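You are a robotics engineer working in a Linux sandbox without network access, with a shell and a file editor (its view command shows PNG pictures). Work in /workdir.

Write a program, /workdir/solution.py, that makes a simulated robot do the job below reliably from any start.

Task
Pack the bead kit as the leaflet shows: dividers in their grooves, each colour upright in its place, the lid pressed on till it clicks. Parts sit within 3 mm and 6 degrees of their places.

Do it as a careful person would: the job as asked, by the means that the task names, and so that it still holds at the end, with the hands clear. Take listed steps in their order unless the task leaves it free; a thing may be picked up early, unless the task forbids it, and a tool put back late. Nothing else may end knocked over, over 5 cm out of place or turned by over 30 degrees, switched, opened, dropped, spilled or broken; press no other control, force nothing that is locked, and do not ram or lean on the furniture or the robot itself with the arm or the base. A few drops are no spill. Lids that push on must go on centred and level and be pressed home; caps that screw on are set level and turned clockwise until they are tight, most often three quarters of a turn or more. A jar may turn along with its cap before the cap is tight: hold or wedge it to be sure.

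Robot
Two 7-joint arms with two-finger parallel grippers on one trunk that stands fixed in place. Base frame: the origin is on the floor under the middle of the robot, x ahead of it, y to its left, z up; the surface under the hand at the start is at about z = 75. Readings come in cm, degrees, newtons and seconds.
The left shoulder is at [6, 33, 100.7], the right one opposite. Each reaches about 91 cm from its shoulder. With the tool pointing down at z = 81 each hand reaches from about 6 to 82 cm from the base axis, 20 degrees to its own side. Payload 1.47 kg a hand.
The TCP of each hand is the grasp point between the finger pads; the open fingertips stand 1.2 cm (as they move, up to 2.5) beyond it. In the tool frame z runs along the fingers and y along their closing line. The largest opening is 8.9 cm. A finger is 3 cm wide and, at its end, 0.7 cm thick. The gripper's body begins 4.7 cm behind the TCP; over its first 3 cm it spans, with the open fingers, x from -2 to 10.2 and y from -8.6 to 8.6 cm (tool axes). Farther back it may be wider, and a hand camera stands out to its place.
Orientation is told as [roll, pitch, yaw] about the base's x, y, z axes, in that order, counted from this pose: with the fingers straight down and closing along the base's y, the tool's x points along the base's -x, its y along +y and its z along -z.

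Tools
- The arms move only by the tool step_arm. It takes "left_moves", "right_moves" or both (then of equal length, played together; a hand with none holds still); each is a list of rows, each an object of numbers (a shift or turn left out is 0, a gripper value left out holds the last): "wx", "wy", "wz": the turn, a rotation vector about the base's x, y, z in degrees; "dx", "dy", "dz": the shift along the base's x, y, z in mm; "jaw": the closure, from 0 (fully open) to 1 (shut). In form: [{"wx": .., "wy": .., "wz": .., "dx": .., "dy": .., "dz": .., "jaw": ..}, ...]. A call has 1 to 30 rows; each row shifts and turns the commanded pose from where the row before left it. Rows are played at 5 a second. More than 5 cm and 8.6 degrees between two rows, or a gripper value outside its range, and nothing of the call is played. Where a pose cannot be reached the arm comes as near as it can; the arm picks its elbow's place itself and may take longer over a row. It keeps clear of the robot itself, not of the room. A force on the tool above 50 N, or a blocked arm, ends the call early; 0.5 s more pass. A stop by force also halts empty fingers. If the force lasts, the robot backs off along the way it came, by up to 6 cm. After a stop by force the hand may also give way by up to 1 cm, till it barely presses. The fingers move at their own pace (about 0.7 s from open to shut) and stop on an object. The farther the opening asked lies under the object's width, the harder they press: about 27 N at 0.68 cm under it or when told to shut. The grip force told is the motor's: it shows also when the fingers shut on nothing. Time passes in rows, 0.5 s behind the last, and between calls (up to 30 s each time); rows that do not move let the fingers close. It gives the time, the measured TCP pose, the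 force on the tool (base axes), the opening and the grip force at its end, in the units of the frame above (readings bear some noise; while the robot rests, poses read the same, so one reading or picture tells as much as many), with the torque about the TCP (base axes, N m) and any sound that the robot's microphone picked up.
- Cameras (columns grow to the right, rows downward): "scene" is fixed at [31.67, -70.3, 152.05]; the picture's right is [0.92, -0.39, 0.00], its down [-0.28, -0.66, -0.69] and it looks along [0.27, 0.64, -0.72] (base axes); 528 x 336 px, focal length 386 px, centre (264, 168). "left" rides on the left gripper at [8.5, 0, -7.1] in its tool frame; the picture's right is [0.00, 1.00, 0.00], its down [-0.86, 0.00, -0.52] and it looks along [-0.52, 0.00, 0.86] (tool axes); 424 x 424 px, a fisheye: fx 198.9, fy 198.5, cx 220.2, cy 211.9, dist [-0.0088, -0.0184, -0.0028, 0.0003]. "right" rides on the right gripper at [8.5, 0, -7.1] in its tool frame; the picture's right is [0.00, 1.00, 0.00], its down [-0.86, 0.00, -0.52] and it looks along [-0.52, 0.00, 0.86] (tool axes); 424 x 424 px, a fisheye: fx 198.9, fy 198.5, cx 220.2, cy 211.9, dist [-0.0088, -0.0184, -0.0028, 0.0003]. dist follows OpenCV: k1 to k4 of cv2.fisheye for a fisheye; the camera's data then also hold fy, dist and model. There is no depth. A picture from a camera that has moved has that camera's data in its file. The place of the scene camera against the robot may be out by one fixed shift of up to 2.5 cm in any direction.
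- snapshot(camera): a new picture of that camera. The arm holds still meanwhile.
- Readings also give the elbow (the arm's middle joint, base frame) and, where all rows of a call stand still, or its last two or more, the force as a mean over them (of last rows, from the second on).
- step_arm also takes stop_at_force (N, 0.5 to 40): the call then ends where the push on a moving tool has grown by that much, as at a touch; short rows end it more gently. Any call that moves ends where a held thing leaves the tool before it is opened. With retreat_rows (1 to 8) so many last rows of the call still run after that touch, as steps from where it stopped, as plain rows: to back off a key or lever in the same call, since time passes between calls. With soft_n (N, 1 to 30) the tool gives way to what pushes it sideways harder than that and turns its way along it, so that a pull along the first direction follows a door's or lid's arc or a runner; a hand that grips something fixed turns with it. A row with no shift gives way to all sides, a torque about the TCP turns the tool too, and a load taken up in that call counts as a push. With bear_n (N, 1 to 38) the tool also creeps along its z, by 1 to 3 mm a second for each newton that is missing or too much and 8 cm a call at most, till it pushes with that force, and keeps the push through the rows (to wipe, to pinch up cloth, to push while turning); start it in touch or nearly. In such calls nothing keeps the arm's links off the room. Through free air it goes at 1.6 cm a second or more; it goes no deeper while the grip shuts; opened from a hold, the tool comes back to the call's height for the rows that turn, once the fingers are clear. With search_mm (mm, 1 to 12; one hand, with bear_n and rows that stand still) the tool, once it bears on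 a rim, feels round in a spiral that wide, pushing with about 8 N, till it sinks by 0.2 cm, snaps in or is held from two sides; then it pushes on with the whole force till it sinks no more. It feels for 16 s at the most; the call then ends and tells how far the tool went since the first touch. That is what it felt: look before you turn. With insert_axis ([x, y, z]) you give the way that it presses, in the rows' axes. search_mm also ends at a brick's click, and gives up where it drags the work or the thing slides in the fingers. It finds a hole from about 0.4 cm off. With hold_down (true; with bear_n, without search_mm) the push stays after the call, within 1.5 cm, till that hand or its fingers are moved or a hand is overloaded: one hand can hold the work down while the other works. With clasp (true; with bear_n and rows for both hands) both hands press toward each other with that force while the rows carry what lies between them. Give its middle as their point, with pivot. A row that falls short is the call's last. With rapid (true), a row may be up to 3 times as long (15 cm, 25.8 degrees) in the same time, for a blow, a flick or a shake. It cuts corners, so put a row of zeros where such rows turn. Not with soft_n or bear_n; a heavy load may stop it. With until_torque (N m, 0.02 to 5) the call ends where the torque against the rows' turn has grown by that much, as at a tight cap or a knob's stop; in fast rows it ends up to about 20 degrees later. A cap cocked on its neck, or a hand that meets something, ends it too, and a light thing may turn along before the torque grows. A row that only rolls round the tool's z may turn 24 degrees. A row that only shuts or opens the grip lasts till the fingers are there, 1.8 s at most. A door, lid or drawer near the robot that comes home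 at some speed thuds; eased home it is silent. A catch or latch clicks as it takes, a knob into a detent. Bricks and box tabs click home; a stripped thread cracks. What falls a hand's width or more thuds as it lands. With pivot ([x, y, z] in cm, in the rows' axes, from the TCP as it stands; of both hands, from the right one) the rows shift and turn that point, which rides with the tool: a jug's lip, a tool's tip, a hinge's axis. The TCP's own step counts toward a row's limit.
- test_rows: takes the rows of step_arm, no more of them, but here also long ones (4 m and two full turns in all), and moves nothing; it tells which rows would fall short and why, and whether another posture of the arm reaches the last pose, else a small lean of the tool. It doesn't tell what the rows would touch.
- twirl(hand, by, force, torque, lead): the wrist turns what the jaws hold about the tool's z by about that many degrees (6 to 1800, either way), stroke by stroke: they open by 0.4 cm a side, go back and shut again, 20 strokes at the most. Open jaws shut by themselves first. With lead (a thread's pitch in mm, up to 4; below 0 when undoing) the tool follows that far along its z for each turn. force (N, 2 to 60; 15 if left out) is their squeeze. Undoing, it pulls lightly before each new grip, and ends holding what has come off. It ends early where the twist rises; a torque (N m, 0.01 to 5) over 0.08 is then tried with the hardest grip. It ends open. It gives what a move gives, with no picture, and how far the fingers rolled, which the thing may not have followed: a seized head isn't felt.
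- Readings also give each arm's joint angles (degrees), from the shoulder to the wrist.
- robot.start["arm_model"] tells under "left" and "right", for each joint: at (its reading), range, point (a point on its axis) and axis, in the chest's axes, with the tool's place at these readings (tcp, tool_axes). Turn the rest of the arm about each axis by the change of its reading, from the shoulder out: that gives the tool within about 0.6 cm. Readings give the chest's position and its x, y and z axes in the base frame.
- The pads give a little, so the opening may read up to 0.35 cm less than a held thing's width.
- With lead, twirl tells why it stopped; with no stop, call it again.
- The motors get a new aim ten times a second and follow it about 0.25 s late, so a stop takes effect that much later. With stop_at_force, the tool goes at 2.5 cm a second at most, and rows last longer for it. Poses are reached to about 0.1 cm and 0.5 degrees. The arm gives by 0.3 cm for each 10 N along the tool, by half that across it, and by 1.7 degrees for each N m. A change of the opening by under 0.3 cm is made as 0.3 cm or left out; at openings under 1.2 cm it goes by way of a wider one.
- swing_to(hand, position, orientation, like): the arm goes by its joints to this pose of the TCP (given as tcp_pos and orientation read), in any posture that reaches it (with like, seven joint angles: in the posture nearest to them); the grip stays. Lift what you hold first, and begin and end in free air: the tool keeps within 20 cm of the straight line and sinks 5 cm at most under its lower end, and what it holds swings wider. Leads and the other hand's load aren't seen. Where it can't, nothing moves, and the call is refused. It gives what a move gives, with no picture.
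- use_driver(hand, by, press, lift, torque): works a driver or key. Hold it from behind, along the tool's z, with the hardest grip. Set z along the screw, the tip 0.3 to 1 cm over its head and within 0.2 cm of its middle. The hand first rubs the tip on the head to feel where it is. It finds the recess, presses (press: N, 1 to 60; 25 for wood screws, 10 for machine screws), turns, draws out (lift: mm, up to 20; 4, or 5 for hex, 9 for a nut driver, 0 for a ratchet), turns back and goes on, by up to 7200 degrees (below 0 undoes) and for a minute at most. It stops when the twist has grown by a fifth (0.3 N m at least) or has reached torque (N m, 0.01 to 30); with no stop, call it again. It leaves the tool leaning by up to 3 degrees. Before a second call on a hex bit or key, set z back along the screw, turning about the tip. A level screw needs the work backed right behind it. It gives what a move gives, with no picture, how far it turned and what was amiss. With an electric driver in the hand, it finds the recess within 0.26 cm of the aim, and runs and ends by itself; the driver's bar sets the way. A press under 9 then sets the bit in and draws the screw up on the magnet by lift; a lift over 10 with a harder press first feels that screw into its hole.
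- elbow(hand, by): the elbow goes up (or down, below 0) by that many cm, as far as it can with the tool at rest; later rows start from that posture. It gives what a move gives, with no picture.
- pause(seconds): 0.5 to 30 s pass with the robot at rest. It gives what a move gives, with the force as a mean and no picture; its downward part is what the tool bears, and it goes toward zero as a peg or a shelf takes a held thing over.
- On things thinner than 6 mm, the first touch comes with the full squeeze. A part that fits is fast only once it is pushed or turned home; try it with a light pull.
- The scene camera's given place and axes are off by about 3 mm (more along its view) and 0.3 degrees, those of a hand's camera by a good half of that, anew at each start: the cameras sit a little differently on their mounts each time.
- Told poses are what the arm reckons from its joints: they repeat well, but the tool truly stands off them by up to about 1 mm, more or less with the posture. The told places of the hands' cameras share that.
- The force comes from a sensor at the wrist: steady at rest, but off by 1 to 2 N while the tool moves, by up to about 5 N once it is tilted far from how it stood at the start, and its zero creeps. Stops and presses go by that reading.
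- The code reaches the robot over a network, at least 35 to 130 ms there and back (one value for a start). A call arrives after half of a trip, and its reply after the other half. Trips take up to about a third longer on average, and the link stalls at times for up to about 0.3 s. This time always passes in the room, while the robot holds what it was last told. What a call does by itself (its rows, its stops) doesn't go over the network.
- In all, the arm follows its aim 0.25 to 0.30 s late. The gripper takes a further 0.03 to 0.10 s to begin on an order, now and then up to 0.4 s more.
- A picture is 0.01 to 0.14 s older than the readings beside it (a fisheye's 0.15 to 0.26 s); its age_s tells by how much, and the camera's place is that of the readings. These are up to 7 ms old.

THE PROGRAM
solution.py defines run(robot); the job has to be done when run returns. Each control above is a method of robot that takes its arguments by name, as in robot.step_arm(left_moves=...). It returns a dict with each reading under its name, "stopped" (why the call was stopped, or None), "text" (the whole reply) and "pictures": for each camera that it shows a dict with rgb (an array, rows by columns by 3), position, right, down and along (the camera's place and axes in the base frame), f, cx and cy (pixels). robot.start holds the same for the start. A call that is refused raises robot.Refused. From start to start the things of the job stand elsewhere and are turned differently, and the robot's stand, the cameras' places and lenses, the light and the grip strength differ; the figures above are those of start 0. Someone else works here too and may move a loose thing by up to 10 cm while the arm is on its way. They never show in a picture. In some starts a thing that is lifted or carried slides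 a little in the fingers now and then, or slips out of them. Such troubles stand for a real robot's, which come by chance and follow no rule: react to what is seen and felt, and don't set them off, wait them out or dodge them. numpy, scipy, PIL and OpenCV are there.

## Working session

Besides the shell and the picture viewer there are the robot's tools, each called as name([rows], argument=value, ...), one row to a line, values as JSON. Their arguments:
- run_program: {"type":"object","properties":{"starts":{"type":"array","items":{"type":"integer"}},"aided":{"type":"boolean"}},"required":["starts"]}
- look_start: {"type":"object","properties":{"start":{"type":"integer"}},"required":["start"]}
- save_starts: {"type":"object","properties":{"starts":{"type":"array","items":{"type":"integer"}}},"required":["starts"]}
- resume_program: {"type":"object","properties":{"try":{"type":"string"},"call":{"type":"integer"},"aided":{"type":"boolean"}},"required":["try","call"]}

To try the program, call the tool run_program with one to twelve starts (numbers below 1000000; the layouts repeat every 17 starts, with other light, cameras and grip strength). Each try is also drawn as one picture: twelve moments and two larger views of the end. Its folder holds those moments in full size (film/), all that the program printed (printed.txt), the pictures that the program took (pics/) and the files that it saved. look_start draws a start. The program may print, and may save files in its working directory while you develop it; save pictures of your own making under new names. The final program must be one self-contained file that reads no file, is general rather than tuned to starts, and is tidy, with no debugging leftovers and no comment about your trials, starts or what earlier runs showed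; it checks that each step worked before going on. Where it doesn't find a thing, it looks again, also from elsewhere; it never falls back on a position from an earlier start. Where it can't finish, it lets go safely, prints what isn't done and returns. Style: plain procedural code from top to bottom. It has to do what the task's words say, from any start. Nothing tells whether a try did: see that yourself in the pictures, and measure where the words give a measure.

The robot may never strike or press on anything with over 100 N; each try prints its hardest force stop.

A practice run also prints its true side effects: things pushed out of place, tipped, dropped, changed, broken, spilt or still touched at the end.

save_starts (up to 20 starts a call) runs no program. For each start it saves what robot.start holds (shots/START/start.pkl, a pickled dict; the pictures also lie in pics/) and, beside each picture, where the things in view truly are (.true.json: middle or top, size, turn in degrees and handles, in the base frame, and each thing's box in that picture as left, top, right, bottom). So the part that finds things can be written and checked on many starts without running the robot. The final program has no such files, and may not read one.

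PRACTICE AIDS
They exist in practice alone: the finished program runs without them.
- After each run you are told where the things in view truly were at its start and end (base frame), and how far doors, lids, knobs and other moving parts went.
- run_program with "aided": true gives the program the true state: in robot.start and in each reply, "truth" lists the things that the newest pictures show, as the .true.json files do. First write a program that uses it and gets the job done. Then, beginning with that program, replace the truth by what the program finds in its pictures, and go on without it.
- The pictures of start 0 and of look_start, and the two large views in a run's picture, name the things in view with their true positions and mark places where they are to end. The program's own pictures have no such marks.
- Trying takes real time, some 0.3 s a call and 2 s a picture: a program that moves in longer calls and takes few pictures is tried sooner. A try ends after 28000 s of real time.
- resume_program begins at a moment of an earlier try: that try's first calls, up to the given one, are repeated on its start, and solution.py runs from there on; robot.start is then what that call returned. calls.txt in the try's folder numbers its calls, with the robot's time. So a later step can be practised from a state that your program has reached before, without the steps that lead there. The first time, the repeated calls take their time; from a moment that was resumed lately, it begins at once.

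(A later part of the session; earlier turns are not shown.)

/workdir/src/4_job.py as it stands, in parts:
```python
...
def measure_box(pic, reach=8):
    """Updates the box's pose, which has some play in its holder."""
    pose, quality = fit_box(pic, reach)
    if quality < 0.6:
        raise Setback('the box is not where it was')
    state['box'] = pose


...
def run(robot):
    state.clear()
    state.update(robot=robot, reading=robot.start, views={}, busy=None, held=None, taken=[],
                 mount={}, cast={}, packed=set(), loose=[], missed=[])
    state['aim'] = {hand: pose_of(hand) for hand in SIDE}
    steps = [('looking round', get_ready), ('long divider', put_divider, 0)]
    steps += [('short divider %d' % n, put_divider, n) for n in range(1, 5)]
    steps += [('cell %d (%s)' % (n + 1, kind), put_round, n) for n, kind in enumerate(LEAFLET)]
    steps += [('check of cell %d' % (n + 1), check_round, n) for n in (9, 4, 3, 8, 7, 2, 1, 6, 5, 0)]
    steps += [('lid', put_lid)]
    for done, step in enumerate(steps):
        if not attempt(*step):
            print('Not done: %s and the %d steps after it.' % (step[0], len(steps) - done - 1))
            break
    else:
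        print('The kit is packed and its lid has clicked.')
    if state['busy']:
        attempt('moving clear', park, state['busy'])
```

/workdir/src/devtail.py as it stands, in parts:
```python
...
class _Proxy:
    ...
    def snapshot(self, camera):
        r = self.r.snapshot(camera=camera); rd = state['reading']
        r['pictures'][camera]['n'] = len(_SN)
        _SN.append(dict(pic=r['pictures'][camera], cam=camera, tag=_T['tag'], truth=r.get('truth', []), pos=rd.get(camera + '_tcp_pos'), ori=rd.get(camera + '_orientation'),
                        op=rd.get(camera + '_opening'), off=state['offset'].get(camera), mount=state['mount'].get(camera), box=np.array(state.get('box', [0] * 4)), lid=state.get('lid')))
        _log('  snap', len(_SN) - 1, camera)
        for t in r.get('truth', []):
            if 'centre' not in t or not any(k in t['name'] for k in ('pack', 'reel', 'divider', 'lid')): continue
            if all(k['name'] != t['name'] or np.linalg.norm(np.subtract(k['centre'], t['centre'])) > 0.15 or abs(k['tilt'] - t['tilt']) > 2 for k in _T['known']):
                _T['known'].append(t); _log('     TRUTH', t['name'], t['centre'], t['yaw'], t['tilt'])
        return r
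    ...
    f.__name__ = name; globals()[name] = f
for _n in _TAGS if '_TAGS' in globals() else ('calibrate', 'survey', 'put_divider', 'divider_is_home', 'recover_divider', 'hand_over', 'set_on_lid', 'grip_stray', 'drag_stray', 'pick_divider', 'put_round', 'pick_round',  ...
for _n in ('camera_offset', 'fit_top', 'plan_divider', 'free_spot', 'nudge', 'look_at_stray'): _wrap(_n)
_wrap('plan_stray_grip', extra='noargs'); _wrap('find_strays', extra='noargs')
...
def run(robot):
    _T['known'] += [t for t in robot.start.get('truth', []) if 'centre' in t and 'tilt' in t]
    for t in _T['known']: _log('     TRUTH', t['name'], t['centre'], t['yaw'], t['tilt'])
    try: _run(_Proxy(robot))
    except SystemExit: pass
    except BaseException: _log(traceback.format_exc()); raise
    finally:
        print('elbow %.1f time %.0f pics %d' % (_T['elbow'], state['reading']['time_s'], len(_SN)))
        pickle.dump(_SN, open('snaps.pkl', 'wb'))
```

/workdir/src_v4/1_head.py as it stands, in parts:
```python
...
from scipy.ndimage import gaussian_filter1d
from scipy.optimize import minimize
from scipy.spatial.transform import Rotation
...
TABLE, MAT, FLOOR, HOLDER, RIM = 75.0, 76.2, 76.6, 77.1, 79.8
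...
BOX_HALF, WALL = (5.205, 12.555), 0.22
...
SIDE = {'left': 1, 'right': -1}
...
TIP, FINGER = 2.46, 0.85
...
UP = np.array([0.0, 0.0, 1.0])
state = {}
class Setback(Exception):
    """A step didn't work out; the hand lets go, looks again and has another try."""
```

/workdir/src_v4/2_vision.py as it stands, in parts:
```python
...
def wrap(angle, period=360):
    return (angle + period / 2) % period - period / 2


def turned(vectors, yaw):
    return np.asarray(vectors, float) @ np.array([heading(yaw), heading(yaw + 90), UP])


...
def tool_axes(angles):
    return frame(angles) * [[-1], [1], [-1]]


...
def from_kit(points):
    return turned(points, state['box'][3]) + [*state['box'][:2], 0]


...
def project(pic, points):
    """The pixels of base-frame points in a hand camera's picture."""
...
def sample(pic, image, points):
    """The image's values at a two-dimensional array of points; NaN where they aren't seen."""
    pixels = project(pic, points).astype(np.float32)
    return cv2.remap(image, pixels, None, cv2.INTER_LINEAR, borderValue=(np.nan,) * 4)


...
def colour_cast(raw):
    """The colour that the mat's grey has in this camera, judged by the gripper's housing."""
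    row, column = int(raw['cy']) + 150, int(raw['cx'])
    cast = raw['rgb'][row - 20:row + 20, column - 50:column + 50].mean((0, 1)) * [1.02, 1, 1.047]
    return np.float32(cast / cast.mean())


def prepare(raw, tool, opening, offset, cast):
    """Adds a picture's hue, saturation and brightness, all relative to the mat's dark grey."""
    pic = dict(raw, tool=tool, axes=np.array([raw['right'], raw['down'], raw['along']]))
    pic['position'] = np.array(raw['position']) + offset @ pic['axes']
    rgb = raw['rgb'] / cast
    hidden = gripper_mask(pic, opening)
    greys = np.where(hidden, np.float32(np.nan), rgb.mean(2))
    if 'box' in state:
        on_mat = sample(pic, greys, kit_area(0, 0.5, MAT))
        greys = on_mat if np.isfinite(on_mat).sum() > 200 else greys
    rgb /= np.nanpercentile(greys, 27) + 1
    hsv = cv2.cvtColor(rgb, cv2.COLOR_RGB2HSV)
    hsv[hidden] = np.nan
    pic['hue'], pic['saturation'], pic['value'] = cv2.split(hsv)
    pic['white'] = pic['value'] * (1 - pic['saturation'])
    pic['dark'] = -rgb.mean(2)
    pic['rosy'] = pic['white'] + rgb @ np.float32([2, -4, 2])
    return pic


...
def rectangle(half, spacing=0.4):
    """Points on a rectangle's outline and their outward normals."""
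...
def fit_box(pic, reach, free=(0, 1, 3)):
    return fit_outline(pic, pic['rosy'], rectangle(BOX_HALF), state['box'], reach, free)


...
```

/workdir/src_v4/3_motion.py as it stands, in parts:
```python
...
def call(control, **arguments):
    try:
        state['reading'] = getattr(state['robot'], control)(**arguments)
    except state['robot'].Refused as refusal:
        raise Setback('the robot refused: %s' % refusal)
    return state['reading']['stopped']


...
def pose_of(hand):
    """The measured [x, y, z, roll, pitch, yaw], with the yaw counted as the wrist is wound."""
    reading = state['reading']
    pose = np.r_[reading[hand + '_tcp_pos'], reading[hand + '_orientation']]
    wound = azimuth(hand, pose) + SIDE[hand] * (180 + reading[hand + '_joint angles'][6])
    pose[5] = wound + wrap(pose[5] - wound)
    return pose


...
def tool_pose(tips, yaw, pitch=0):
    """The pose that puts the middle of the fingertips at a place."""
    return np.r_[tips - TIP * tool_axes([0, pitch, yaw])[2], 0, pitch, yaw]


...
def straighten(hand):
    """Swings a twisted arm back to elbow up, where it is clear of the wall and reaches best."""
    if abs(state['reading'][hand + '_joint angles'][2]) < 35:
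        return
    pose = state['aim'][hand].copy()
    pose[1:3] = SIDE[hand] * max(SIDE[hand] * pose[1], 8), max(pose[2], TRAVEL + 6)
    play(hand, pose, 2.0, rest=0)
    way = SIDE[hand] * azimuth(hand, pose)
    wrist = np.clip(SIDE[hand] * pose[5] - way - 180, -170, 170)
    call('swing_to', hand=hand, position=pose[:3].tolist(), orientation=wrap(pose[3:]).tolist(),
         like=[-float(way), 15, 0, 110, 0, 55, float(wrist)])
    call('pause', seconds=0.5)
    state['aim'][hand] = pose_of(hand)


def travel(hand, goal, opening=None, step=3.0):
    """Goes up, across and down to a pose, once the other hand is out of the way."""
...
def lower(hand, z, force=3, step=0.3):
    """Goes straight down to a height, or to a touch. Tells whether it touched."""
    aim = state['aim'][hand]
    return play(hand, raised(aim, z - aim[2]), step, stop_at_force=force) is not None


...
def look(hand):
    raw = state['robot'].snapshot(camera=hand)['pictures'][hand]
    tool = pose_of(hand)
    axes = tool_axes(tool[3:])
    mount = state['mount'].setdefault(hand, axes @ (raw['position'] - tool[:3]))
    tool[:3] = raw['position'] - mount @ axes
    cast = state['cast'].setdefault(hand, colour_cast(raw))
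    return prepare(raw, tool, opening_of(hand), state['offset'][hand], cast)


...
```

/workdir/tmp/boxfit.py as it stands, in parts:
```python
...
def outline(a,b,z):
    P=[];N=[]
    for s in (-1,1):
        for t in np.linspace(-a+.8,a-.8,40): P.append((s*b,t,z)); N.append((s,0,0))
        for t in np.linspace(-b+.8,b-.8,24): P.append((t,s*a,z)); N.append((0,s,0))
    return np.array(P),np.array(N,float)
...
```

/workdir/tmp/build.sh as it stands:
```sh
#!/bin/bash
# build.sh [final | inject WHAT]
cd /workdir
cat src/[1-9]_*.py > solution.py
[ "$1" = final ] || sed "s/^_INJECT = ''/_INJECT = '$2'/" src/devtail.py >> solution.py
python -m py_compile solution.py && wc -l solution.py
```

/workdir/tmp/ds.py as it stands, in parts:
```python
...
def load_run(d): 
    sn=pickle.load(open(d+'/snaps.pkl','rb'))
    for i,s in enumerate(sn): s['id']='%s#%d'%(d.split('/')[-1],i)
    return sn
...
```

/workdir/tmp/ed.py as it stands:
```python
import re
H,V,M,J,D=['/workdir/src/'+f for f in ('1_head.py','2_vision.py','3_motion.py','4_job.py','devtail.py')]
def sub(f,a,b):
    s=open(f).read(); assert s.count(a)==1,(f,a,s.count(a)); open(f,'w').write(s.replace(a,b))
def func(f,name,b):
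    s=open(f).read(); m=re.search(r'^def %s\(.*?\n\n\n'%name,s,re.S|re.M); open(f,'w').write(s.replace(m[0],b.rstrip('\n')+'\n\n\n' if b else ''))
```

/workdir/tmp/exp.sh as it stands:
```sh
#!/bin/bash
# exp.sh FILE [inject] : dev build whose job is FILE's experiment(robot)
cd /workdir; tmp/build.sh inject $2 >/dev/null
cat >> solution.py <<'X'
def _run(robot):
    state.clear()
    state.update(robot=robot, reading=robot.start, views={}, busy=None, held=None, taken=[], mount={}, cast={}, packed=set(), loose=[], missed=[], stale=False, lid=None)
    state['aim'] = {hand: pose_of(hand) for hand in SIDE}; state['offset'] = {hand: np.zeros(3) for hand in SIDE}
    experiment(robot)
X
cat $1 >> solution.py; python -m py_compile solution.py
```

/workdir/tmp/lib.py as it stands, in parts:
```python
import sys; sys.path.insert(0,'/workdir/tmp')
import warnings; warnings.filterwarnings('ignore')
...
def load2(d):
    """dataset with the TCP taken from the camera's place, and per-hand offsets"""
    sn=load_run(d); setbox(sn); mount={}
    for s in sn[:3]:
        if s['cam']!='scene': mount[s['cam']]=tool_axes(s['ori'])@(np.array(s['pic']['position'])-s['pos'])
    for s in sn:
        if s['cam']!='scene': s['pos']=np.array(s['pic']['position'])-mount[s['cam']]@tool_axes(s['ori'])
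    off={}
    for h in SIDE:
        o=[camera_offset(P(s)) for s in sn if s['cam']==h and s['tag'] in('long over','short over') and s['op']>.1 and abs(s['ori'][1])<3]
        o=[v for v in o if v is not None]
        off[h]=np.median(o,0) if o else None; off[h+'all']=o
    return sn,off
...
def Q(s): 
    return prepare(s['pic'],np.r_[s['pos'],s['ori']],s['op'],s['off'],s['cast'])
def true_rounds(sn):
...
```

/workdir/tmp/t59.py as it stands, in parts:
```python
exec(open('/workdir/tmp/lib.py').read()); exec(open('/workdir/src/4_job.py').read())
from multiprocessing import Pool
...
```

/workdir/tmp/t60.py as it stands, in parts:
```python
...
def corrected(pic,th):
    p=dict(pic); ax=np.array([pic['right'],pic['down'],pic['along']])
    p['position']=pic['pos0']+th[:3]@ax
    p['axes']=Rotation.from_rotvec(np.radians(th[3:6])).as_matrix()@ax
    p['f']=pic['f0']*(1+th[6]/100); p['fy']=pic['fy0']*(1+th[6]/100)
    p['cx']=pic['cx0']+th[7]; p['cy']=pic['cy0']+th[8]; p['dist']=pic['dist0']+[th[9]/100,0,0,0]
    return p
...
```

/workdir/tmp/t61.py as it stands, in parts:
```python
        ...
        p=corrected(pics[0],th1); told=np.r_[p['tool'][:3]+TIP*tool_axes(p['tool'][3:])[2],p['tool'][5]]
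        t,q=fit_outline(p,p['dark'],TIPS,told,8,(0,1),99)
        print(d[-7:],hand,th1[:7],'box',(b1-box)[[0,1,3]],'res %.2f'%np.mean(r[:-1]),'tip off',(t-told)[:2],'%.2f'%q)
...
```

```bash
cd /workdir; cat > tmp/p2.py <<'EOF'
import sys; sys.path.insert(0,'/workdir/tmp')
from ed import *
sub(H,"from scipy.optimize import minimize","from scipy.optimize import least_squares, minimize")
sub(V,'''def prepare(raw, tool, opening, offset, cast):
    """Adds a picture's hue, saturation and brightness, all relative to the mat's dark grey."""
    pic = dict(raw, tool=tool, axes=np.array([raw['right'], raw['down'], raw['along']]))
    pic['position'] = np.array(raw['position']) + offset @ pic['axes']
''','''def corrected(pic, error):
    """The picture with its camera shifted (3 numbers), turned (3) and zoomed (per cent)."""
    turn, zoom = Rotation.from_rotvec(error[3:6], degrees=True).as_matrix(), 1 + error[6] / 100
    return dict(pic, position=pic['position'] + error[:3] @ pic['axes'], axes=turn @ pic['axes'],
                f=pic['f'] * zoom, fy=pic['fy'] * zoom)


def prepare(raw, tool, opening, error, cast):
    """Adds a picture's hue, saturation and brightness, all relative to the mat's dark grey."""
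    pic = corrected(dict(raw, tool=tool, axes=np.array([raw['right'], raw['down'], raw['along']])), error)
''')
func(V,'fit_outline','''def laid(outline, pose):
    return pose[:3] + turned(outline[0], pose[3]), turned(outline[1], pose[3])


def find_edges(pic, image, points, normals, overhang, width):
    """Seeks the edge of a bright thing on a darker ground within some pixels of an outline.

    Sides that face the camera by more than the overhang aren't used. For each point it returns
    whether it is seen, whether it has an edge, the edge's shift in pixels, and the pixels per cm.
    """
    pixels = project(pic, points + 0.1 * normals) - project(pic, points)
    density = np.maximum(10 * np.linalg.norm(pixels, axis=1), 1)
    steps = np.arange(-width - 2, width + 2.1, 0.125)
    profile = sample(pic, image, points[:, None] + steps[:, None] * (normals / density[:, None])[:, None])
    seen = np.isfinite(profile).all(1) & (((points - pic['position']) * normals).sum(1) > -overhang)
    fall = -gaussian_filter1d(np.nan_to_num(profile), 6, order=1)[:, 16:-16]
    return seen, seen & (fall.max(1) > 0.01), steps[16:-16][fall.argmax(1)], density


def fit_outline(pic, image, outline, pose, reach, free=(0, 1, 3), overhang=0.3):
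    """Refines a flat pose from the edges that lie within reach pixels of an outline.

    Returns the pose and the share of the seen points that agree with it, in the worse direction.
    """
    pose, free = np.array(pose, float), list(free)
    for width in (reach, reach, 4, 3):
        points, normals = laid(outline, pose)
        seen, found, shift, density = find_edges(pic, image, points, normals, overhang, width)
        swing = np.radians((np.cross(UP, points - pose[:3]) * normals).sum(1))
        effect = np.c_[normals, swing][:, free] * density[:, None]
        weight = found * 1.0
        for scale in (6, 4, 2, 1, 0.7, 0.7, 0.7):
            matrix = (effect.T * weight) @ effect + 0.01 * np.eye(len(free))
            change = np.linalg.solve(matrix, (effect.T * weight) @ shift)
            miss = shift - effect @ change
            weight = found / (1 + (miss / scale) ** 2)
        pose[free] += change
    agree = found & (abs(miss) < 1.5)
    sides = [side for side in abs(outline[1][:, :2].T) > 0.5 if side.any()]
    return pose, min((agree & side).sum() / max((seen & side).sum(), 5) for side in sides)
''')
func(V,'fit_box','''def fit_box(pic, reach):
    return fit_outline(pic, pic['rosy'], rectangle(BOX_HALF), state['box'], reach)
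''')
func(V,'camera_offset','''def fingertips(tool):
    """The outline that the shut fingertips show to their camera."""
    marks = [mark for side in (1, -1) for t in np.linspace(0, 1, 20) for mark in (
        ((-1.37, side * (0.22 + 0.25 * t), 0), (-1, 0, 0)),
        ((-1.5, side * 0.62, 0.15 + 0.6 * t), (0, side, 0)))]
    return laid(np.swapaxes(marks, 0, 1), np.r_[tool[:3] + TIP * tool_axes(tool[3:])[2], tool[5]])


def fit_camera(pics):
    """A camera's error, from pictures of the box; in the first, the shut fingers show against it.

    Returns the error and the share of the edges that agree with it, in the worst picture.
    """
    def sights(x):
        box = laid(rectangle(BOX_HALF), state['box'] + [x[7], x[8], 0, x[9]])
        return ([(corrected(pic, x), pic['rosy'], *box, 0.3) for pic in pics]
                + [(corrected(pics[0], x), pics[0]['dark'], *fingertips(pics[0]['tool']), 99)])

    def misses(x):
        return [((project(pic, points) - pixels) * across).sum(1)[found]
                for (pic, _, points, _, _), (found, pixels, across) in zip(sights(x), edges)]

    x, doubt = np.zeros(10), np.array([0.3, 0.3, 0.3, 0.4, 0.4, 0.4, 0.3, 9, 9, 9])
    for width in (10, 10, 5, 3):
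        edges = []
        for pic, image, points, normals, overhang in sights(x):
            _, found, shift, density = find_edges(pic, image, points, normals, overhang, width)
            along = project(pic, points + 0.1 * np.cross(UP, normals)) - project(pic, points)
            across = along[:, ::-1] * [1, -1] / (np.linalg.norm(along, axis=1, keepdims=True) + 1e-9)
            edges.append((found, project(pic, points + normals * (shift / density)[:, None]), across))
        x = least_squares(lambda x: np.concatenate(misses(x) + [x / doubt]), x, loss='soft_l1', f_scale=0.7).x
    return x[:7], min((abs(miss) < 1.2).sum() / max(len(miss), 30) for miss in misses(x))
''')
sub(M,"""    pose = np.r_[reading[hand + '_tcp_pos'], reading[hand + '_orientation']]
""","""    pose = np.r_[reading[hand + '_tcp_pos'] + state['lift'][hand], reading[hand + '_orientation']]
""")
sub(M,"""    call('swing_to', hand=hand, position=pose[:3].tolist(), orientation=wrap(pose[3:]).tolist(),
         like=[-float(way), 15, 0, 110, 0, 55, float(wrist)])""","""    call('swing_to', hand=hand, position=(pose[:3] - state['lift'][hand]).tolist(),
         orientation=wrap(pose[3:]).tolist(), like=[-float(way), 15, 0, 110, 0, 55, float(wrist)])""")
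sub(M,"""    tool = pose_of(hand)
    axes""","""    raw, tool = dict(raw, position=raw['position'] + state['lift'][hand]), pose_of(hand)
    axes""")
sub(M,"state['offset'][hand], cast)","state['error'][hand], cast)")
func(J,'calibrate','''def view_of_box(hand, aside, height):
    tips = from_kit([-3, SIDE[hand] * aside, RIM + height])
    travel(hand, tool_pose(tips, state['box'][3]), opening=0)
    call('pause', seconds=0.5)
    return look(hand)


def calibrate(hand):
    """Finds the arm's error in height by touching the box's floor, and then its camera's error."""
    state['box'], quality = fit_box(view_of_box(hand, 2, 8), 16)
    if quality < 0.3:
        raise Setback('the %s camera has no clear view of the box' % hand)
    travel(hand, tool_pose(from_kit([-2, SIDE[hand] * 4, RIM + 1]), state['box'][3]))
    if not lower(hand, FLOOR + TIP - 0.7) or pose_of(hand)[2] > FLOOR + TIP + 0.7:
        raise Setback('the floor of the box is not where it should be')
    state['lift'][hand] += (FLOOR + TIP - pose_of(hand)[2]) * UP
    state['aim'][hand] = pose_of(hand)
    pics = [view_of_box(hand, *view) for view in ((0, 4), (11, 4), (4, 12))]
    state['box'] = fit_box(pics[0], 16)[0]
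    state['error'][hand], quality = fit_camera(pics)
    if quality < 0.6:
        raise Setback('the views of the %s camera do not agree' % hand)
    measure_box(corrected(pics[0], state['error'][hand]), 12)
''')
sub(J,"state['offset'] = {hand: np.zeros(3) for hand in SIDE}","state['error'] = {hand: np.zeros(7) for hand in SIDE}")
sub(J,"""mount={}, cast={}, packed=set(), loose=[], missed=[])
""","""mount={}, cast={}, packed=set(), loose=[], missed=[])
    state['lift'] = {hand: np.zeros(3) for hand in SIDE}
""")
sub(D,"off=state['offset'].get(camera)","off=state['error'].get(camera), lift=state['lift'][camera].copy()")
sub(D,"'camera_offset', 'fit_top'","'fit_camera', 'fit_top'")
sub(D,"print('elbow %.1f time %.0f pics %d' % (_T['elbow'], state['reading']['time_s'], len(_SN)))","print('elbow %.1f time %.0f pics %d lift %.2f %.2f' % (_T['elbow'], state['reading']['time_s'], len(_SN), state['lift']['left'][2], state['lift']['right'][2]))")
EOF
python tmp/p2.py; grep -n "free=\|, (0, 1)\|(0,))" src/*.py | cut -c1-140
sed -i "s/state\['offset'\] = {hand: np.zeros(3) for hand in SIDE}/state['error'] = {hand: np.zeros(7) for hand in SIDE}/; s/^    state\['aim'\] = {hand/    state['lift'] = {hand: np.zeros(3) for hand in SIDE}; state['aim'] = {hand/" tmp/exp.sh
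python - <<'EOF'
s=open('/workdir/tmp/lib.py').read()
s=s.replace("""    return prepare(s['pic'],np.r_[s['pos'],s['ori']],s['op'],s['off'],s['cast'])""","""    lift=s.get('lift',np.zeros(3))
    return prepare(dict(s['pic'],position=s['pic']['position']+lift),np.r_[s['pos']+lift,s['ori']],s['op'],np.r_[s['off'],np.zeros(7)][:7],s['cast'])""")
open('/workdir/tmp/lib.py','w').write(s)
EOF
cd tmp; cat > t64.py <<'EOF'
from lib import *
import time
np.set_printoptions(suppress=True, linewidth=200, precision=2)
for d in sorted(glob.glob('/workdir/runs/038_start*')):
    sn=load_run(d); X,Y,_=[t for s in sn for t in s['truth'] if 'long' in t['name']][0]['centre']
    for hand in SIDE:
        state['box']=np.array([X-9.5,Y,RIM,0]); cast=colour_cast([s for s in sn if s['cam']==hand][0]['pic'])
        ss=[s for s in sn if s['cam']==hand and s['tag'] in('calibrate','multi')][1:]
        lift={'25right':.28,'62left':.23}.get(d[-2:]+hand,0)*UP
        pics=[]
        for s in ss:
            tool=np.r_[s['pos'],s['ori']]; tool[:3]=s['pic']['position']+lift-s['mount']@tool_axes(tool[3:])
            pics.append(prepare(dict(s['pic'],position=s['pic']['position']+lift),tool,s['op'],np.zeros(7),cast))
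        state['box']=fit_box(pics[0],16)[0]; t=time.time()
        e,q=fit_camera(pics[:3]); t=time.time()-t
        pv=np.array([np.r_[(lambda f:np.r_[f[0][[0,1,3]]-[X-9.5,Y,0],f[1]])(fit_box(corrected(p,e),12))] for p in pics])
        print(d[-2:],hand[0],e,'%.2f %.1fs'%(q,t),pv.mean(0),pv.std(0))
EOF
python t64.py
```

```text
src/2_vision.py:216:def fit_outline(pic, image, outline, pose, reach, free=(0, 1, 3), overhang=0.3):
src/2_vision.py:294:def fit_divider_sides(pic, pose, length, free=(0, 1, 3)):
src/2_vision.py:537:    top, quality = fit_outline(pic, image, (radius * normals, normals), top, 6, (0, 1),
src/4_job.py:153:        crossing, quality = fit_divider_sides(pic, np.r_[home, state['box'][3]], 7, (0,))
25 l [ 0.22  0.34 -0.08 -0.17 -0.07 -0.02  0.37] 1.00 0.4s [-0.   -0.04  0.07  1.  ] [0.07 0.05 0.06 0.  ]
25 r [ 0.09  0.15 -0.31 -0.07 -0.05 -0.1   0.69] 1.00 0.3s [-0.02 -0.03 -0.    1.  ] [0.06 0.06 0.07 0.  ]
28 l [ 0.04  0.19 -0.34  0.07  0.07  0.07  0.51] 1.00 0.4s [-0.06  0.02 -0.09  1.  ] [0.03 0.04 0.08 0.  ]
28 r [ 0.13  0.36 -0.32 -0.19 -0.07  0.21  0.14] 1.00 0.4s [-0.09 -0.07 -0.08  1.  ] [0.02 0.05 0.11 0.  ]
38 l [ 0.03  0.11 -0.06  0.26  0.15  0.03  0.2 ] 1.00 0.3s [-0.24  0.06 -0.15  1.  ] [0.03 0.03 0.14 0.  ]
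38 r [-0.03  0.25 -0.26  0.12 -0.13 -0.02  0.36] 1.00 0.3s [-0.05 -0.13 -0.18  1.  ] [0.11 0.08 0.08 0.  ]
57 l [-0.19 -0.01 -0.48 -0.07 -0.2   0.16  0.16] 1.00 0.4s [-0.09 -0.04 -0.17  1.  ] [0.03 0.03 0.08 0.  ]
57 r [ 0.29  0.12 -0.4   0.07  0.   -0.11  0.74] 1.00 0.4s [-0.13 -0.03 -0.08  1.  ] [0.05 0.1  0.07 0.  ]
58 l [ 0.09  0.19  0.08 -0.54 -0.66  0.75  0.3 ] 1.00 0.4s [-0.02  0.    0.14  1.  ] [0.07 0.05 0.11 0.  ]
58 r [-0.04  0.03 -0.29  0.19 -0.2  -0.23  0.53] 1.00 0.3s [-0.05 -0.1  -0.2   1.  ] [0.04 0.07 0.07 0.  ]
62 l [-0.1  -0.03 -0.33 -0.03 -0.13 -0.14  0.27] 1.00 0.3s [-0.17  0.01 -0.07  1.  ] [0.02 0.02 0.13 0.  ]
62 r [0.08 0.08 0.   0.21 0.06 0.65 0.46] 1.00 0.4s [ 0.02 -0.04 -0.01  1.  ] [0.03 0.07 0.14 0.  ]
68 l [ 0.13 -0.03 -0.25 -0.01 -0.2  -0.17  0.09] 1.00 0.4s [-0.1  -0.    0.13  1.  ] [0.16 0.06 0.11 0.  ]
68 r [ 0.02  0.08 -0.18 -0.08 -0.07  0.02  0.35] 1.00 0.3s [ 0.05 -0.   -0.04  1.  ] [0.11 0.1  0.07 0.  ]
```

```bash
cd /workdir; tmp/build.sh
```

```text
1632 solution.py
```

run_program(starts=[62,68,58,25,38,73], aided=true)

```text
start 62: the program ran to its end; ended at 1042 s after 692 calls; force stops 0; side effects: none; picture: runs/039_start62/film.png
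truly, at the start (base frame, cm): long divider middle [73.5, 10.0, 77.2], turned -90.0 degrees; short divider middle [67.0, 28.5, 77.2], turned 0.0 degrees; short divider middle [67.0, 32.5, 77.2], turned 0.0 degrees; short divider middle [67.0, 36.5, 77.2], turned 0.0 degrees; short divider middle [67.0, 40.5, 77.2], turned 0.0 degrees; pony bead pack middle [75.7, -21.5, 77.7], turned 10.0 degrees; pony bead pack middle [62.2, 45.9, 77.7], turned -127.0 degrees; pony bead pack middle [50.3, -8.7, 77.7], turned 17.0 degrees; pony bead pack middle [45.7, 28.2, 77.7], turned -128.0 degrees; elastic cord reel middle [59.1, -23.5, 77.7], turned 123.0 degrees; elastic cord reel middle [57.0, 40.1, 77.7], turned 163.0 degrees; pony bead pack middle [75.8, 43.1, 77.7], turned 68.0 degrees; pony bead pack middle [62.2, -8.4, 77.7], turned 28.0 degrees; pony bead pack middle [48.4, -19.0, 77.7], turned 174.0 degrees; pony bead pack middle [75.2, -11.2, 77.7], turned 90.0 degrees; bead kit lid middle [47.4, 9.9, 78.0], turned -88.0 degrees
truly, at the end (base frame, cm): long divider middle [64.1, 10.0, 77.6], turned -90.0 degrees; short divider middle [64.1, 17.3, 77.6], turned 0.0 degrees; short divider middle [64.1, 12.4, 77.6], turned 0.0 degrees; short divider middle [64.1, 7.6, 77.6], turned 0.0 degrees; short divider middle [64.1, 2.6, 77.6], turned 0.0 degrees; pony bead pack middle [66.4, 19.9, 78.1], turned 34.0 degrees; pony bead pack middle [66.6, 14.9, 78.1], turned -176.0 degrees; pony bead pack middle [66.4, 10.1, 78.1], turned 27.0 degrees; pony bead pack middle [66.6, 5.1, 78.1], turned -158.0 degrees; elastic cord reel middle [66.5, 0.2, 78.1], turned 144.0 degrees; elastic cord reel middle [61.5, 19.8, 78.1], turned 124.0 degrees; pony bead pack middle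 [61.6, 15.0, 78.1], turned 28.0 degrees; pony bead pack middle [61.6, 10.0, 78.1], turned 41.0 degrees; pony bead pack middle [61.6, 5.0, 78.1], turned -166.0 degrees; pony bead pack middle [61.6, 0.1, 78.1], turned 114.0 degrees; bead kit lid middle [64.1, 10.0, 80.4], turned -90.0 degrees
lid: the lid is not where it was.
The kit is packed and its lid has clicked.
elbow 31.4 time 1042 pics 118 lift 0.22 -0.03

start 68: the program ran to its end; ended at 993 s after 616 calls; force stops 0; side effects: none; picture: runs/039_start68/film.png
truly, at the start (base frame, cm): long divider middle [73.5, -10.0, 77.2], turned -90.0 degrees; short divider middle [67.0, 8.5, 77.2], turned 0.0 degrees; short divider middle [67.0, 12.5, 77.2], turned 0.0 degrees; short divider middle [67.0, 16.5, 77.2], turned 0.0 degrees; short divider middle [67.0, 20.5, 77.2], turned 0.0 degrees; pony bead pack middle [50.7, -33.2, 77.7], turned 13.0 degrees; pony bead pack middle [56.4, 25.3, 77.7], turned 141.0 degrees; pony bead pack middle [73.8, -25.7, 77.7], turned 146.0 degrees; pony bead pack middle [64.9, 27.6, 76.5], turned 128.0 degrees; elastic cord reel middle [52.5, -40.6, 77.7], turned 134.0 degrees; elastic cord reel middle [56.1, 13.7, 77.7], turned -167.0 degrees; pony bead pack middle [45.9, 20.1, 77.7], turned -163.0 degrees; pony bead pack middle [48.9, -26.4, 77.7], turned -17.0 degrees; pony bead pack middle [59.4, -32.9, 77.7], turned -128.0 degrees; pony bead pack middle [71.2, -33.1, 77.7], turned -84.0 degrees; bead kit lid middle [50.8, -10.0, 78.0], turned -90.0 degrees
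truly, at the end (base frame, cm): long divider middle [64.1, -10.0, 77.6], turned -90.0 degrees; short divider middle [64.1, -2.7, 77.6], turned 0.0 degrees; short divider middle [64.2, -7.5, 77.6], turned 0.0 degrees; short divider middle [64.1, -12.4, 77.6], turned 0.0 degrees; short divider middle [64.1, -17.3, 77.6], turned 0.0 degrees; pony bead pack middle [66.6, -0.1, 78.1], turned 40.0 degrees; pony bead pack middle [66.6, -5.0, 78.1], turned 106.0 degrees; pony bead pack middle [66.6, -9.9, 78.1], turned 176.0 degrees; pony bead pack middle [66.6, -14.8, 78.1], turned 93.0 degrees; elastic cord reel middle [66.5, -19.7, 78.1], turned 171.0 degrees; elastic cord reel middle [61.7, -0.2, 78.1], turned -177.0 degrees; pony bead pack middle [61.7, -5.1, 78.1], turned 177.0 degrees; pony bead pack middle [61.8, -9.9, 78.1], turned 12.0 degrees; pony bead pack middle [61.8, -14.8, 78.1], turned -98.0 degrees; pony bead pack middle [61.7, -19.8, 78.1], turned -43.0 degrees; bead kit lid middle [64.1, -10.0, 80.4], turned -90.0 degrees
cell 1 (red): the fingers missed it.
The kit is packed and its lid has clicked.
elbow 43.2 time 993 pics 109 lift 0.08 0.01

start 58: the program ran to its end; ended at 911 s after 612 calls; force stops 0; side effects: none; picture: runs/039_start58/film.png
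truly, at the start (base frame, cm): long divider middle [63.5, 0.0, 77.2], turned -90.0 degrees; short divider middle [57.0, 18.5, 77.2], turned 0.0 degrees; short divider middle [57.0, 22.5, 77.2], turned 0.0 degrees; short divider middle [57.0, 26.5, 77.2], turned 0.0 degrees; short divider middle [57.0, 30.5, 77.2], turned 0.0 degrees; pony bead pack middle [47.3, -32.6, 77.7], turned 147.0 degrees; pony bead pack middle [39.4, 16.4, 77.7], turned 16.0 degrees; pony bead pack middle [59.4, -19.9, 77.7], turned 149.0 degrees; pony bead pack middle [36.4, 21.7, 77.7], turned -161.0 degrees; elastic cord reel middle [41.0, -27.3, 77.7], turned 66.0 degrees; elastic cord reel middle [37.5, 33.1, 77.7], turned -111.0 degrees; pony bead pack middle [70.1, 30.3, 76.6], turned -95.0 degrees; pony bead pack middle [50.7, -16.4, 77.7], turned -52.0 degrees; pony bead pack middle [61.8, -33.5, 77.7], turned -154.0 degrees; pony bead pack middle [66.3, -15.5, 77.7], turned -105.0 degrees; bead kit lid middle [40.8, 0.0, 78.0], turned -90.0 degrees
truly, at the end (base frame, cm): long divider middle [54.1, 0.0, 77.6], turned -90.0 degrees; short divider middle [54.1, 7.3, 77.6], turned 0.0 degrees; short divider middle [54.1, 2.4, 77.6], turned 0.0 degrees; short divider middle [54.1, -2.5, 77.6], turned 0.0 degrees; short divider middle [54.1, -7.3, 77.6], turned 0.0 degrees; pony bead pack middle [56.4, 9.9, 78.1], turned -130.0 degrees; pony bead pack middle [56.5, 4.9, 78.1], turned 6.0 degrees; pony bead pack middle [56.5, 0.0, 78.1], turned 168.0 degrees; pony bead pack middle [56.6, -4.9, 78.1], turned -171.0 degrees; elastic cord reel middle [56.4, -9.8, 78.1], turned 98.0 degrees; elastic cord reel middle [51.7, 9.9, 78.1], turned -147.0 degrees; pony bead pack middle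 [51.7, 5.1, 78.1], turned 137.0 degrees; pony bead pack middle [51.7, 0.1, 78.1], turned -42.0 degrees; pony bead pack middle [51.7, -5.0, 78.1], turned -114.0 degrees; pony bead pack middle [51.7, -9.7, 78.1], turned -84.0 degrees; bead kit lid middle [54.1, 0.0, 80.4], turned -90.0 degrees
cell 1 (red): it slipped out of the fingers.
The kit is packed and its lid has clicked.
elbow 36.5 time 911 pics 108 lift 0.02 0.01

start 25: the program ran to its end; ended at 1089 s after 733 calls; force stops 0; side effects: none; picture: runs/039_start25/film.png
truly, at the start (base frame, cm): long divider middle [68.5, 5.0, 77.2], turned -90.0 degrees; short divider middle [62.0, 23.5, 77.2], turned 0.0 degrees; short divider middle [62.0, 27.5, 77.2], turned 0.0 degrees; short divider middle [62.0, 31.5, 77.2], turned 0.0 degrees; short divider middle [62.0, 35.5, 77.2], turned 0.0 degrees; pony bead pack middle [67.4, -30.0, 77.7], turned -136.0 degrees; pony bead pack middle [58.0, 44.8, 76.6], turned 2.0 degrees; pony bead pack middle [63.8, -15.4, 77.7], turned 169.0 degrees; pony bead pack middle [49.7, 44.7, 76.6], turned 177.0 degrees; elastic cord reel middle [48.0, -19.2, 77.7], turned -93.0 degrees; elastic cord reel middle [45.9, 29.4, 77.7], turned -56.0 degrees; pony bead pack middle [35.9, 20.7, 76.6], turned 95.0 degrees; pony bead pack middle [56.5, -14.1, 77.7], turned 171.0 degrees; pony bead pack middle [59.0, -22.3, 77.7], turned -74.0 degrees; pony bead pack middle [67.3, -22.0, 77.7], turned 96.0 degrees; bead kit lid middle [45.8, 5.0, 78.0], turned -90.0 degrees
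truly, at the end (base frame, cm): long divider middle [59.1, 4.9, 77.6], turned -90.0 degrees; short divider middle [59.1, 12.3, 77.6], turned 0.0 degrees; short divider middle [59.1, 7.4, 77.6], turned 0.0 degrees; short divider middle [59.1, 2.5, 77.6], turned 0.0 degrees; short divider middle [59.1, -2.4, 77.6], turned 0.0 degrees; pony bead pack middle [61.4, 14.6, 78.1], turned -94.0 degrees; pony bead pack middle [61.4, 9.8, 78.1], turned 108.0 degrees; pony bead pack middle [61.6, 5.0, 78.1], turned -170.0 degrees; pony bead pack middle [61.6, -0.1, 78.1], turned 37.0 degrees; elastic cord reel middle [61.4, -4.9, 78.1], turned -74.0 degrees; elastic cord reel middle [56.6, 14.8, 78.1], turned -85.0 degrees; pony bead pack middle [56.6, 9.9, 78.1], turned 169.0 degrees; pony bead pack middle [56.7, 5.0, 78.1], turned -179.0 degrees; pony bead pack middle [56.8, 0.0, 78.1], turned -54.0 degrees; pony bead pack middle [56.7, -4.8, 78.1], turned 124.0 degrees; bead kit lid middle [59.0, 4.9, 80.4], turned -90.0 degrees
cell 7 (pink): it slipped out of the fingers.
The kit is packed and its lid has clicked.
elbow 36.0 time 1089 pics 120 lift 0.02 0.10

start 38: the program ran to its end; ended at 872 s after 619 calls; force stops 0; side effects: none; picture: runs/039_start38/film.png
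truly, at the start (base frame, cm): long divider middle [58.5, -10.0, 77.2], turned -90.0 degrees; short divider middle [52.0, 8.5, 77.2], turned 0.0 degrees; short divider middle [52.0, 12.5, 77.2], turned 0.0 degrees; short divider middle [52.0, 16.5, 77.2], turned 0.0 degrees; short divider middle [52.0, 20.5, 77.2], turned 0.0 degrees; pony bead pack middle [32.6, -35.7, 77.7], turned -39.0 degrees; pony bead pack middle [47.0, 28.2, 76.5], turned -28.0 degrees; pony bead pack middle [56.3, -27.0, 77.7], turned -80.0 degrees; pony bead pack middle [43.1, 8.8, 77.7], turned 150.0 degrees; elastic cord reel middle [37.5, -41.8, 77.7], turned 15.0 degrees; elastic cord reel middle [64.8, 22.8, 76.6], turned 92.0 degrees; pony bead pack middle [36.0, 13.5, 77.7], turned 28.0 degrees; pony bead pack middle [48.0, -29.2, 77.7], turned -32.0 degrees; pony bead pack middle [40.1, -50.1, 76.6], turned -4.0 degrees; pony bead pack middle [64.1, -39.2, 76.5], turned 45.0 degrees; bead kit lid middle [35.8, -10.0, 78.0], turned -90.0 degrees
truly, at the end (base frame, cm): long divider middle [49.1, -9.9, 77.6], turned -90.0 degrees; short divider middle [49.1, -2.6, 77.6], turned 0.0 degrees; short divider middle [49.1, -7.5, 77.6], turned 0.0 degrees; short divider middle [49.1, -12.4, 77.6], turned 0.0 degrees; short divider middle [49.1, -17.2, 77.6], turned 0.0 degrees; pony bead pack middle [51.5, 0.0, 78.1], turned 0.0 degrees; pony bead pack middle [51.4, -5.0, 78.1], turned -57.0 degrees; pony bead pack middle [51.4, -9.8, 78.1], turned -51.0 degrees; pony bead pack middle [51.7, -14.8, 78.1], turned 150.0 degrees; elastic cord reel middle [51.4, -19.7, 78.1], turned 64.0 degrees; elastic cord reel middle [46.6, 0.0, 78.1], turned -56.0 degrees; pony bead pack middle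 [46.7, -4.9, 78.1], turned 28.0 degrees; pony bead pack middle [46.6, -9.9, 78.1], turned -2.0 degrees; pony bead pack middle [46.6, -14.8, 78.1], turned 126.0 degrees; pony bead pack middle [46.7, -19.7, 78.1], turned 82.0 degrees; bead kit lid middle [49.1, -9.9, 80.4], turned -90.0 degrees
lid: the lid is not where it was.
The kit is packed and its lid has clicked.
elbow 44.1 time 872 pics 111 lift 0.12 0.07

start 73: the program ran to its end; ended at 833 s after 575 calls; force stops 0; side effects: none; picture: runs/039_start73/film.png
truly, at the start (base frame, cm): long divider middle [68.5, 10.0, 77.2], turned -90.0 degrees; short divider middle [62.0, 28.5, 77.2], turned 0.0 degrees; short divider middle [62.0, 32.5, 77.2], turned 0.0 degrees; short divider middle [62.0, 36.5, 77.2], turned 0.0 degrees; short divider middle [62.0, 40.5, 77.2], turned 0.0 degrees; pony bead pack middle [39.8, -9.3, 77.7], turned 61.0 degrees; pony bead pack middle [40.8, 26.4, 77.7], turned -139.0 degrees; pony bead pack middle [59.3, -6.4, 77.7], turned 155.0 degrees; pony bead pack middle [70.6, 43.2, 77.7], turned 104.0 degrees; elastic cord reel middle [73.2, -20.9, 77.0], turned 116.0 degrees; elastic cord reel middle [43.1, 32.8, 77.7], turned -32.0 degrees; pony bead pack middle [51.0, 48.0, 76.5], turned 117.0 degrees; pony bead pack middle [46.5, -7.2, 77.7], turned 134.0 degrees; pony bead pack middle [46.7, -22.4, 77.7], turned 165.0 degrees; pony bead pack middle [69.1, -14.4, 77.7], turned 38.0 degrees; bead kit lid middle [45.8, 10.0, 78.0], turned -90.0 degrees
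truly, at the end (base frame, cm): long divider middle [59.1, 9.9, 77.6], turned -90.0 degrees; short divider middle [59.1, 17.3, 77.6], turned 0.0 degrees; short divider middle [59.1, 12.4, 77.6], turned 0.0 degrees; short divider middle [59.1, 7.5, 77.6], turned 0.0 degrees; short divider middle [59.1, 2.6, 77.6], turned 0.0 degrees; pony bead pack middle [61.5, 19.7, 78.1], turned 80.0 degrees; pony bead pack middle [61.5, 14.9, 78.1], turned -159.0 degrees; pony bead pack middle [61.6, 10.0, 78.1], turned 155.0 degrees; pony bead pack middle [61.6, 5.1, 78.1], turned 64.0 degrees; elastic cord reel middle [61.5, 0.2, 78.1], turned 46.0 degrees; elastic cord reel middle [56.6, 19.7, 78.1], turned -61.0 degrees; pony bead pack middle [56.6, 14.9, 78.1], turned 68.0 degrees; pony bead pack middle [56.8, 10.0, 78.1], turned 134.0 degrees; pony bead pack middle [56.8, 5.0, 78.1], turned -174.0 degrees; pony bead pack middle [56.8, 0.1, 78.1], turned 57.0 degrees; bead kit lid middle [59.1, 10.0, 80.4], turned -90.0 degrees
The kit is packed and its lid has clicked.
elbow 32.1 time 833 pics 97 lift 0.03 0.06
```

```bash
cd /workdir
for s in 62 38; do echo == $s; grep -A60 ">> put_lid" runs/039_start$s/log.txt | grep -E "snap|fit_outline|SETBACK|>> put|find_lid|TRUTH bead" | cut -c1-150 | head -30; grep "TRUTH bead" runs/039_start$s/log.txt; done; grep -h fit_camera runs/039*/log.txt | cut -c1-120
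```

```text
== 62
>> put_lid ()
  = find_lid ((pic7, pic8, pic9, pic10, pic11, pic16, pic17, pic18, pic19, pic20)) -> [47.37  9.71 77.62  0.  ] (0.87)
  snap 105 left
  = fit_outline  -> ([46.38  9.71 77.62  0.03], 0.00) 
!! SETBACK in put_lid the lid is not where it was
>> put_lid ()
  snap 106 left
  snap 107 left
  snap 108 left
  snap 109 left
  snap 110 left
  snap 111 right
  snap 112 right
  snap 113 right
  snap 114 right
  snap 115 right
  = find_lid ((pic106, pic107, pic108, pic109, pic110, pic111, pic112, pic113, pic114, pic115)) -> [51.38  5.73 77.62  5.  ] (0.89)
  snap 116 left
  = fit_outline  -> ([51.21  5.68 77.62  1.25], 1.00) 
  snap 117 left
  = fit_outline  -> ([51.16  5.65 77.62  1.28], 0.97) 
   1037 l [63.97, 9.89, 84.42] [-0.2, -0.1, 90.3] F [-12.7, 5.3, 26.7] op 0.0 ey 25.99 j3 5.7 j7 -65.5   ['heard: snap']
     TRUTH bead kit lid [47.4, 9.9, 78.0] -88.0 0
     TRUTH bead kit lid [51.4, 5.6, 78.0] -89.0 0
== 38
>> put_lid ()
  = find_lid ((pic7, pic8, pic9, pic10, pic11, pic16, pic17, pic18, pic19, pic20)) -> [ 35.78 -10.01  77.62   0.  ] (0.85)
  snap 98 right
  = fit_outline  -> ([ 36.37 -12.31  77.62   0.59], 0.07) 
!! SETBACK in put_lid the lid is not where it was
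>> put_lid ()
  snap 99 right
  snap 100 right
  snap 101 right
  snap 102 right
  snap 103 right
  snap 104 left
  snap 105 left
  snap 106 left
  snap 107 left
  snap 108 left
  = find_lid ((pic99, pic100, pic101, pic102, pic103, pic104, pic105, pic106, pic107, pic108)) -> [ 36.48 -19.01  77.62   0.  ] (0.86)
  snap 109 right
  = fit_outline  -> ([ 36.49 -19.18  77.62   0.55], 1.00) 
  snap 110 right
  = fit_outline  -> ([ 36.49 -19.16  77.62   0.63], 0.99) 
   868 r [49.15, -10.14, 84.59] [0.4, -0.1, -90.2] F [-12.0, -6.7, 25.5] op 0.0 ey -29.01 j3 15.0 j7 -58.1   ['heard: snap']
     TRUTH bead kit lid [35.8, -10.0, 78.0] -90.0 0
     TRUTH bead kit lid [36.6, -18.9, 78.0] -89.0 0
  = fit_camera ((pic4, pic5, pic6)) -> ([ 0.21  0.31 -0.01 -0.06 -0.08 -0.06  0.24], 1.00) 
  = fit_camera ((pic13, pic14, pic15)) -> ([ 0.11  0.11 -0.4   0.02 -0.05 -0.1   0.25], 1.00) 
  = fit_camera ((pic4, pic5, pic6)) -> ([ 0.    0.15 -0.01  0.08  0.06  0.2   0.47], 1.00) 
  = fit_camera ((pic13, pic14, pic15)) -> ([-0.01  0.22 -0.18  0.19  0.03 -0.12  0.27], 1.00) 
  = fit_camera ((pic4, pic5, pic6)) -> ([ 0.1   0.18  0.1  -0.49 -0.68  0.77  0.35], 1.00) 
  = fit_camera ((pic13, pic14, pic15)) -> ([-0.05  0.06 -0.24  0.08 -0.2  -0.16  0.32], 1.00) 
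  = fit_camera ((pic4, pic5, pic6)) -> ([-0.09 -0.05 -0.35  0.07 -0.08  0.04  0.35], 1.00) 
  = fit_camera ((pic13, pic14, pic15)) -> ([ 0.05  0.09 -0.03  0.19 -0.03  0.75  0.46], 1.00) 
  = fit_camera ((pic4, pic5, pic6)) -> ([ 0.19 -0.05 -0.16  0.15  0.02 -0.52  0.24], 1.00) 
  = fit_camera ((pic13, pic14, pic15)) -> ([ 0.02  0.1  -0.14 -0.08 -0.06  0.03  0.34], 1.00) 
  = fit_camera ((pic4, pic5, pic6)) -> ([ 0.29  0.09 -0.23  0.05 -0.05 -0.01  0.43], 1.00) 
  = fit_camera ((pic13, pic14, pic15)) -> ([ 0.35 -0.08 -0.19  0.14 -0.18 -0.17  0.08], 1.00) 
```

```bash
cd /workdir; n=$(grep -n "fingers missed" runs/039_start68/log.txt | head -1 | cut -d: -f1); sed -n "$((n-22)),$((n+8))p" runs/039_start68/log.txt | cut -c1-170; cat tmp/t37.py
```

```text
      {kind=teal centre=[ 71.39 -33.16  77.7 ] tilt=0 yaw=6.87 gain=12.54 quality=0.79}
>> pick_round (right, {kind=red centre=[ 50.83 -33.18  77.7 ] tilt=0 yaw=20.89 gain=13.61 quality=0.78})
  = plan_grasp  -> ([ 50.83 -33.18  80.76   0.     0.   -30.36], 4.60, 0.70) 
   393 r [66.32, -17.3, 85.0] [0.2, 0.2, -90.3] F [-0.3, 0.2, 0.0] op 0.0 ey -28.6 j3 5.4 j7 -73.0   
   395 r [56.89, -22.91, 85.93] [-0.1, 0.2, -30.5] F [-0.1, 0.2, -0.1] op 4.55 ey -32.51 j3 16.4 j7 -133.9   
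  snap 36 right
   397 r [50.85, -33.26, 84.9] [-0.1, 0.2, -30.6] F [-0.4, 0.1, -0.1] op 4.55 ey -33.69 j3 13.0 j7 -148.4   
   399 r [50.87, -33.23, 84.9] [-0.1, 0.2, -30.6] F [-0.4, 0.2, 0.0] op 4.55 ey -33.69 j3 13.0 j7 -148.3   
  snap 37 right
  = fit_round 2 {kind=red centre=[ 50.77 -33.11  77.7 ] tilt=0 yaw=16.13 gain=17.88 quality=0.93} [17.88 14.1  12.89 14.79 12.77]
  = fit_round 1 {kind=red centre=[ 50.8  -33.14  77.7 ] tilt=0 yaw=16.15 gain=12.90 quality=0.97} [12.91 10.48  9.52 10.77  8.66]
  = plan_grasp  -> ([ 50.77 -33.11  80.76   0.     0.   -30.36], 4.60, 0.70) 
>> grasp_round (right, {kind=red centre=[ 50.77 -33.11  77.7 ] tilt=0 yaw=16.13 gain=17.88 quality=0.93})
  = plan_grasp  -> ([ 50.77 -33.11  80.76   0.     0.   -30.36], 4.60, 0.70) 
   401 r [50.87, -33.23, 84.9] [-0.1, 0.2, -30.6] F [-0.4, 0.1, 0.0] op 4.55 ey -33.69 j3 13.0 j7 -148.3   
   402 r [50.77, -33.13, 84.49] [-0.1, 0.2, -30.6] F [-0.6, 0.2, 0.0] op 4.55 ey -33.79 j3 13.0 j7 -148.0   
>> feel_in (right, [ 50.77 -33.11  80.76   0.     0.   -30.36], 1.30, 0.55, 0)
   404 r [50.77, -33.11, 82.78] [0.0, -0.1, -30.6] F [-0.1, 0.4, 0.0] op 4.55 ey -34.0 j3 12.8 j7 -147.3   
   405 r [50.79, -33.12, 82.38] [0.0, -0.1, -30.1] F [-0.4, -0.1, 0.0] op 4.55 ey -33.99 j3 12.8 j7 -147.7   
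   406 r [50.84, -33.12, 82.0] [0.0, -0.2, -30.1] F [-0.4, 0.1, 0.1] op 4.55 ey -34.09 j3 12.8 j7 -147.5   
   408 r [50.79, -33.08, 80.67] [0.0, -0.1, -30.6] F [-0.4, 0.1, 0.1] op 4.55 ey -34.3 j3 12.5 j7 -146.5   
   409 r [50.81, -33.16, 80.66] [0.0, -0.1, -30.5] F [-0.3, 0.2, 0.1] op 0.0 ey -34.3 j3 12.5 j7 -146.6   
!! SETBACK in grasp_round the fingers missed it
!! SETBACK in pick_round the fingers missed it
!! SETBACK in put_round the fingers missed it
>> let_go (right)
   410 r [50.81, -33.16, 80.66] [0.0, -0.1, -30.5] F [-0.5, 0.2, 0.0] op 0.81 ey -34.3 j3 12.5 j7 -146.6   
   412 r [50.82, -33.16, 85.97] [0.0, -0.1, -30.5] F [-0.4, 0.3, -0.1] op 0.81 ey -33.5 j3 13.1 j7 -148.5   
>> put_round (0)
>> centre_in_cell (0, 0.12)
   416 r [66.49, -0.09, 85.9] [-0.2, 0.2, -0.5] F [-0.5, -0.1, -0.3] op 5.55 ey -23.01 j3 20.9 j7 -143.5   
import re,glob,sys,numpy as np
np.set_printoptions(suppress=True,precision=2,linewidth=200)
F=[];B=[];LAST=[]
for d in sorted(glob.glob('/workdir/runs/'+sys.argv[1]+'_*')):
    L=open(d+'/log.txt').read().split('\n'); fresh=False; last={}; boxes=[]
    for i,l in enumerate(L):
        m=re.match(r'>> stand_in_cell \((\w+), (\d+)',l)
        if m: fresh=True; hand=m[1]; rel=None
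        m=re.match(r'>> centre_in_cell \((\d+)',l)
        if m:
            idx=int(m[1])
            if fresh: rel=np.array(re.search(r'\[([^\]]*)\]',L[i-2])[1].split(','),float)
        m=re.search(r'= fit_top \(pic\d+, (\w+), \[([^\]]*)\]\) -> \(\[([^\]]*)\], ([\d.]+)',l)
        if m:
            a=np.array(m[2].split(),float); b=np.array(m[3].split(),float); last[idx]=(b-a)[:2]
            if fresh: F.append([idx,hand=='left',*(b-a)[:2],*(rel-a)[:2]]); fresh=False
    LAST+=list(last.values())
F=np.array(F); LAST=np.array(LAST)
for i in range(10): f=F[F[:,0]==i]; print(i,len(f),'miss',f[:,2:4].mean(0),f[:,2:4].std(0),'tcp-cell',f[:,4:6].mean(0),f[:,4:6].std(0))
for h in (0,1): f=F[F[:,1]==h]; print('hand',h,len(f),f[:,2:].mean(0),f[:,2:].std(0))
print('final',LAST.mean(0),LAST.std(0),np.sort(np.linalg.norm(LAST,axis=1))[-8:])
```

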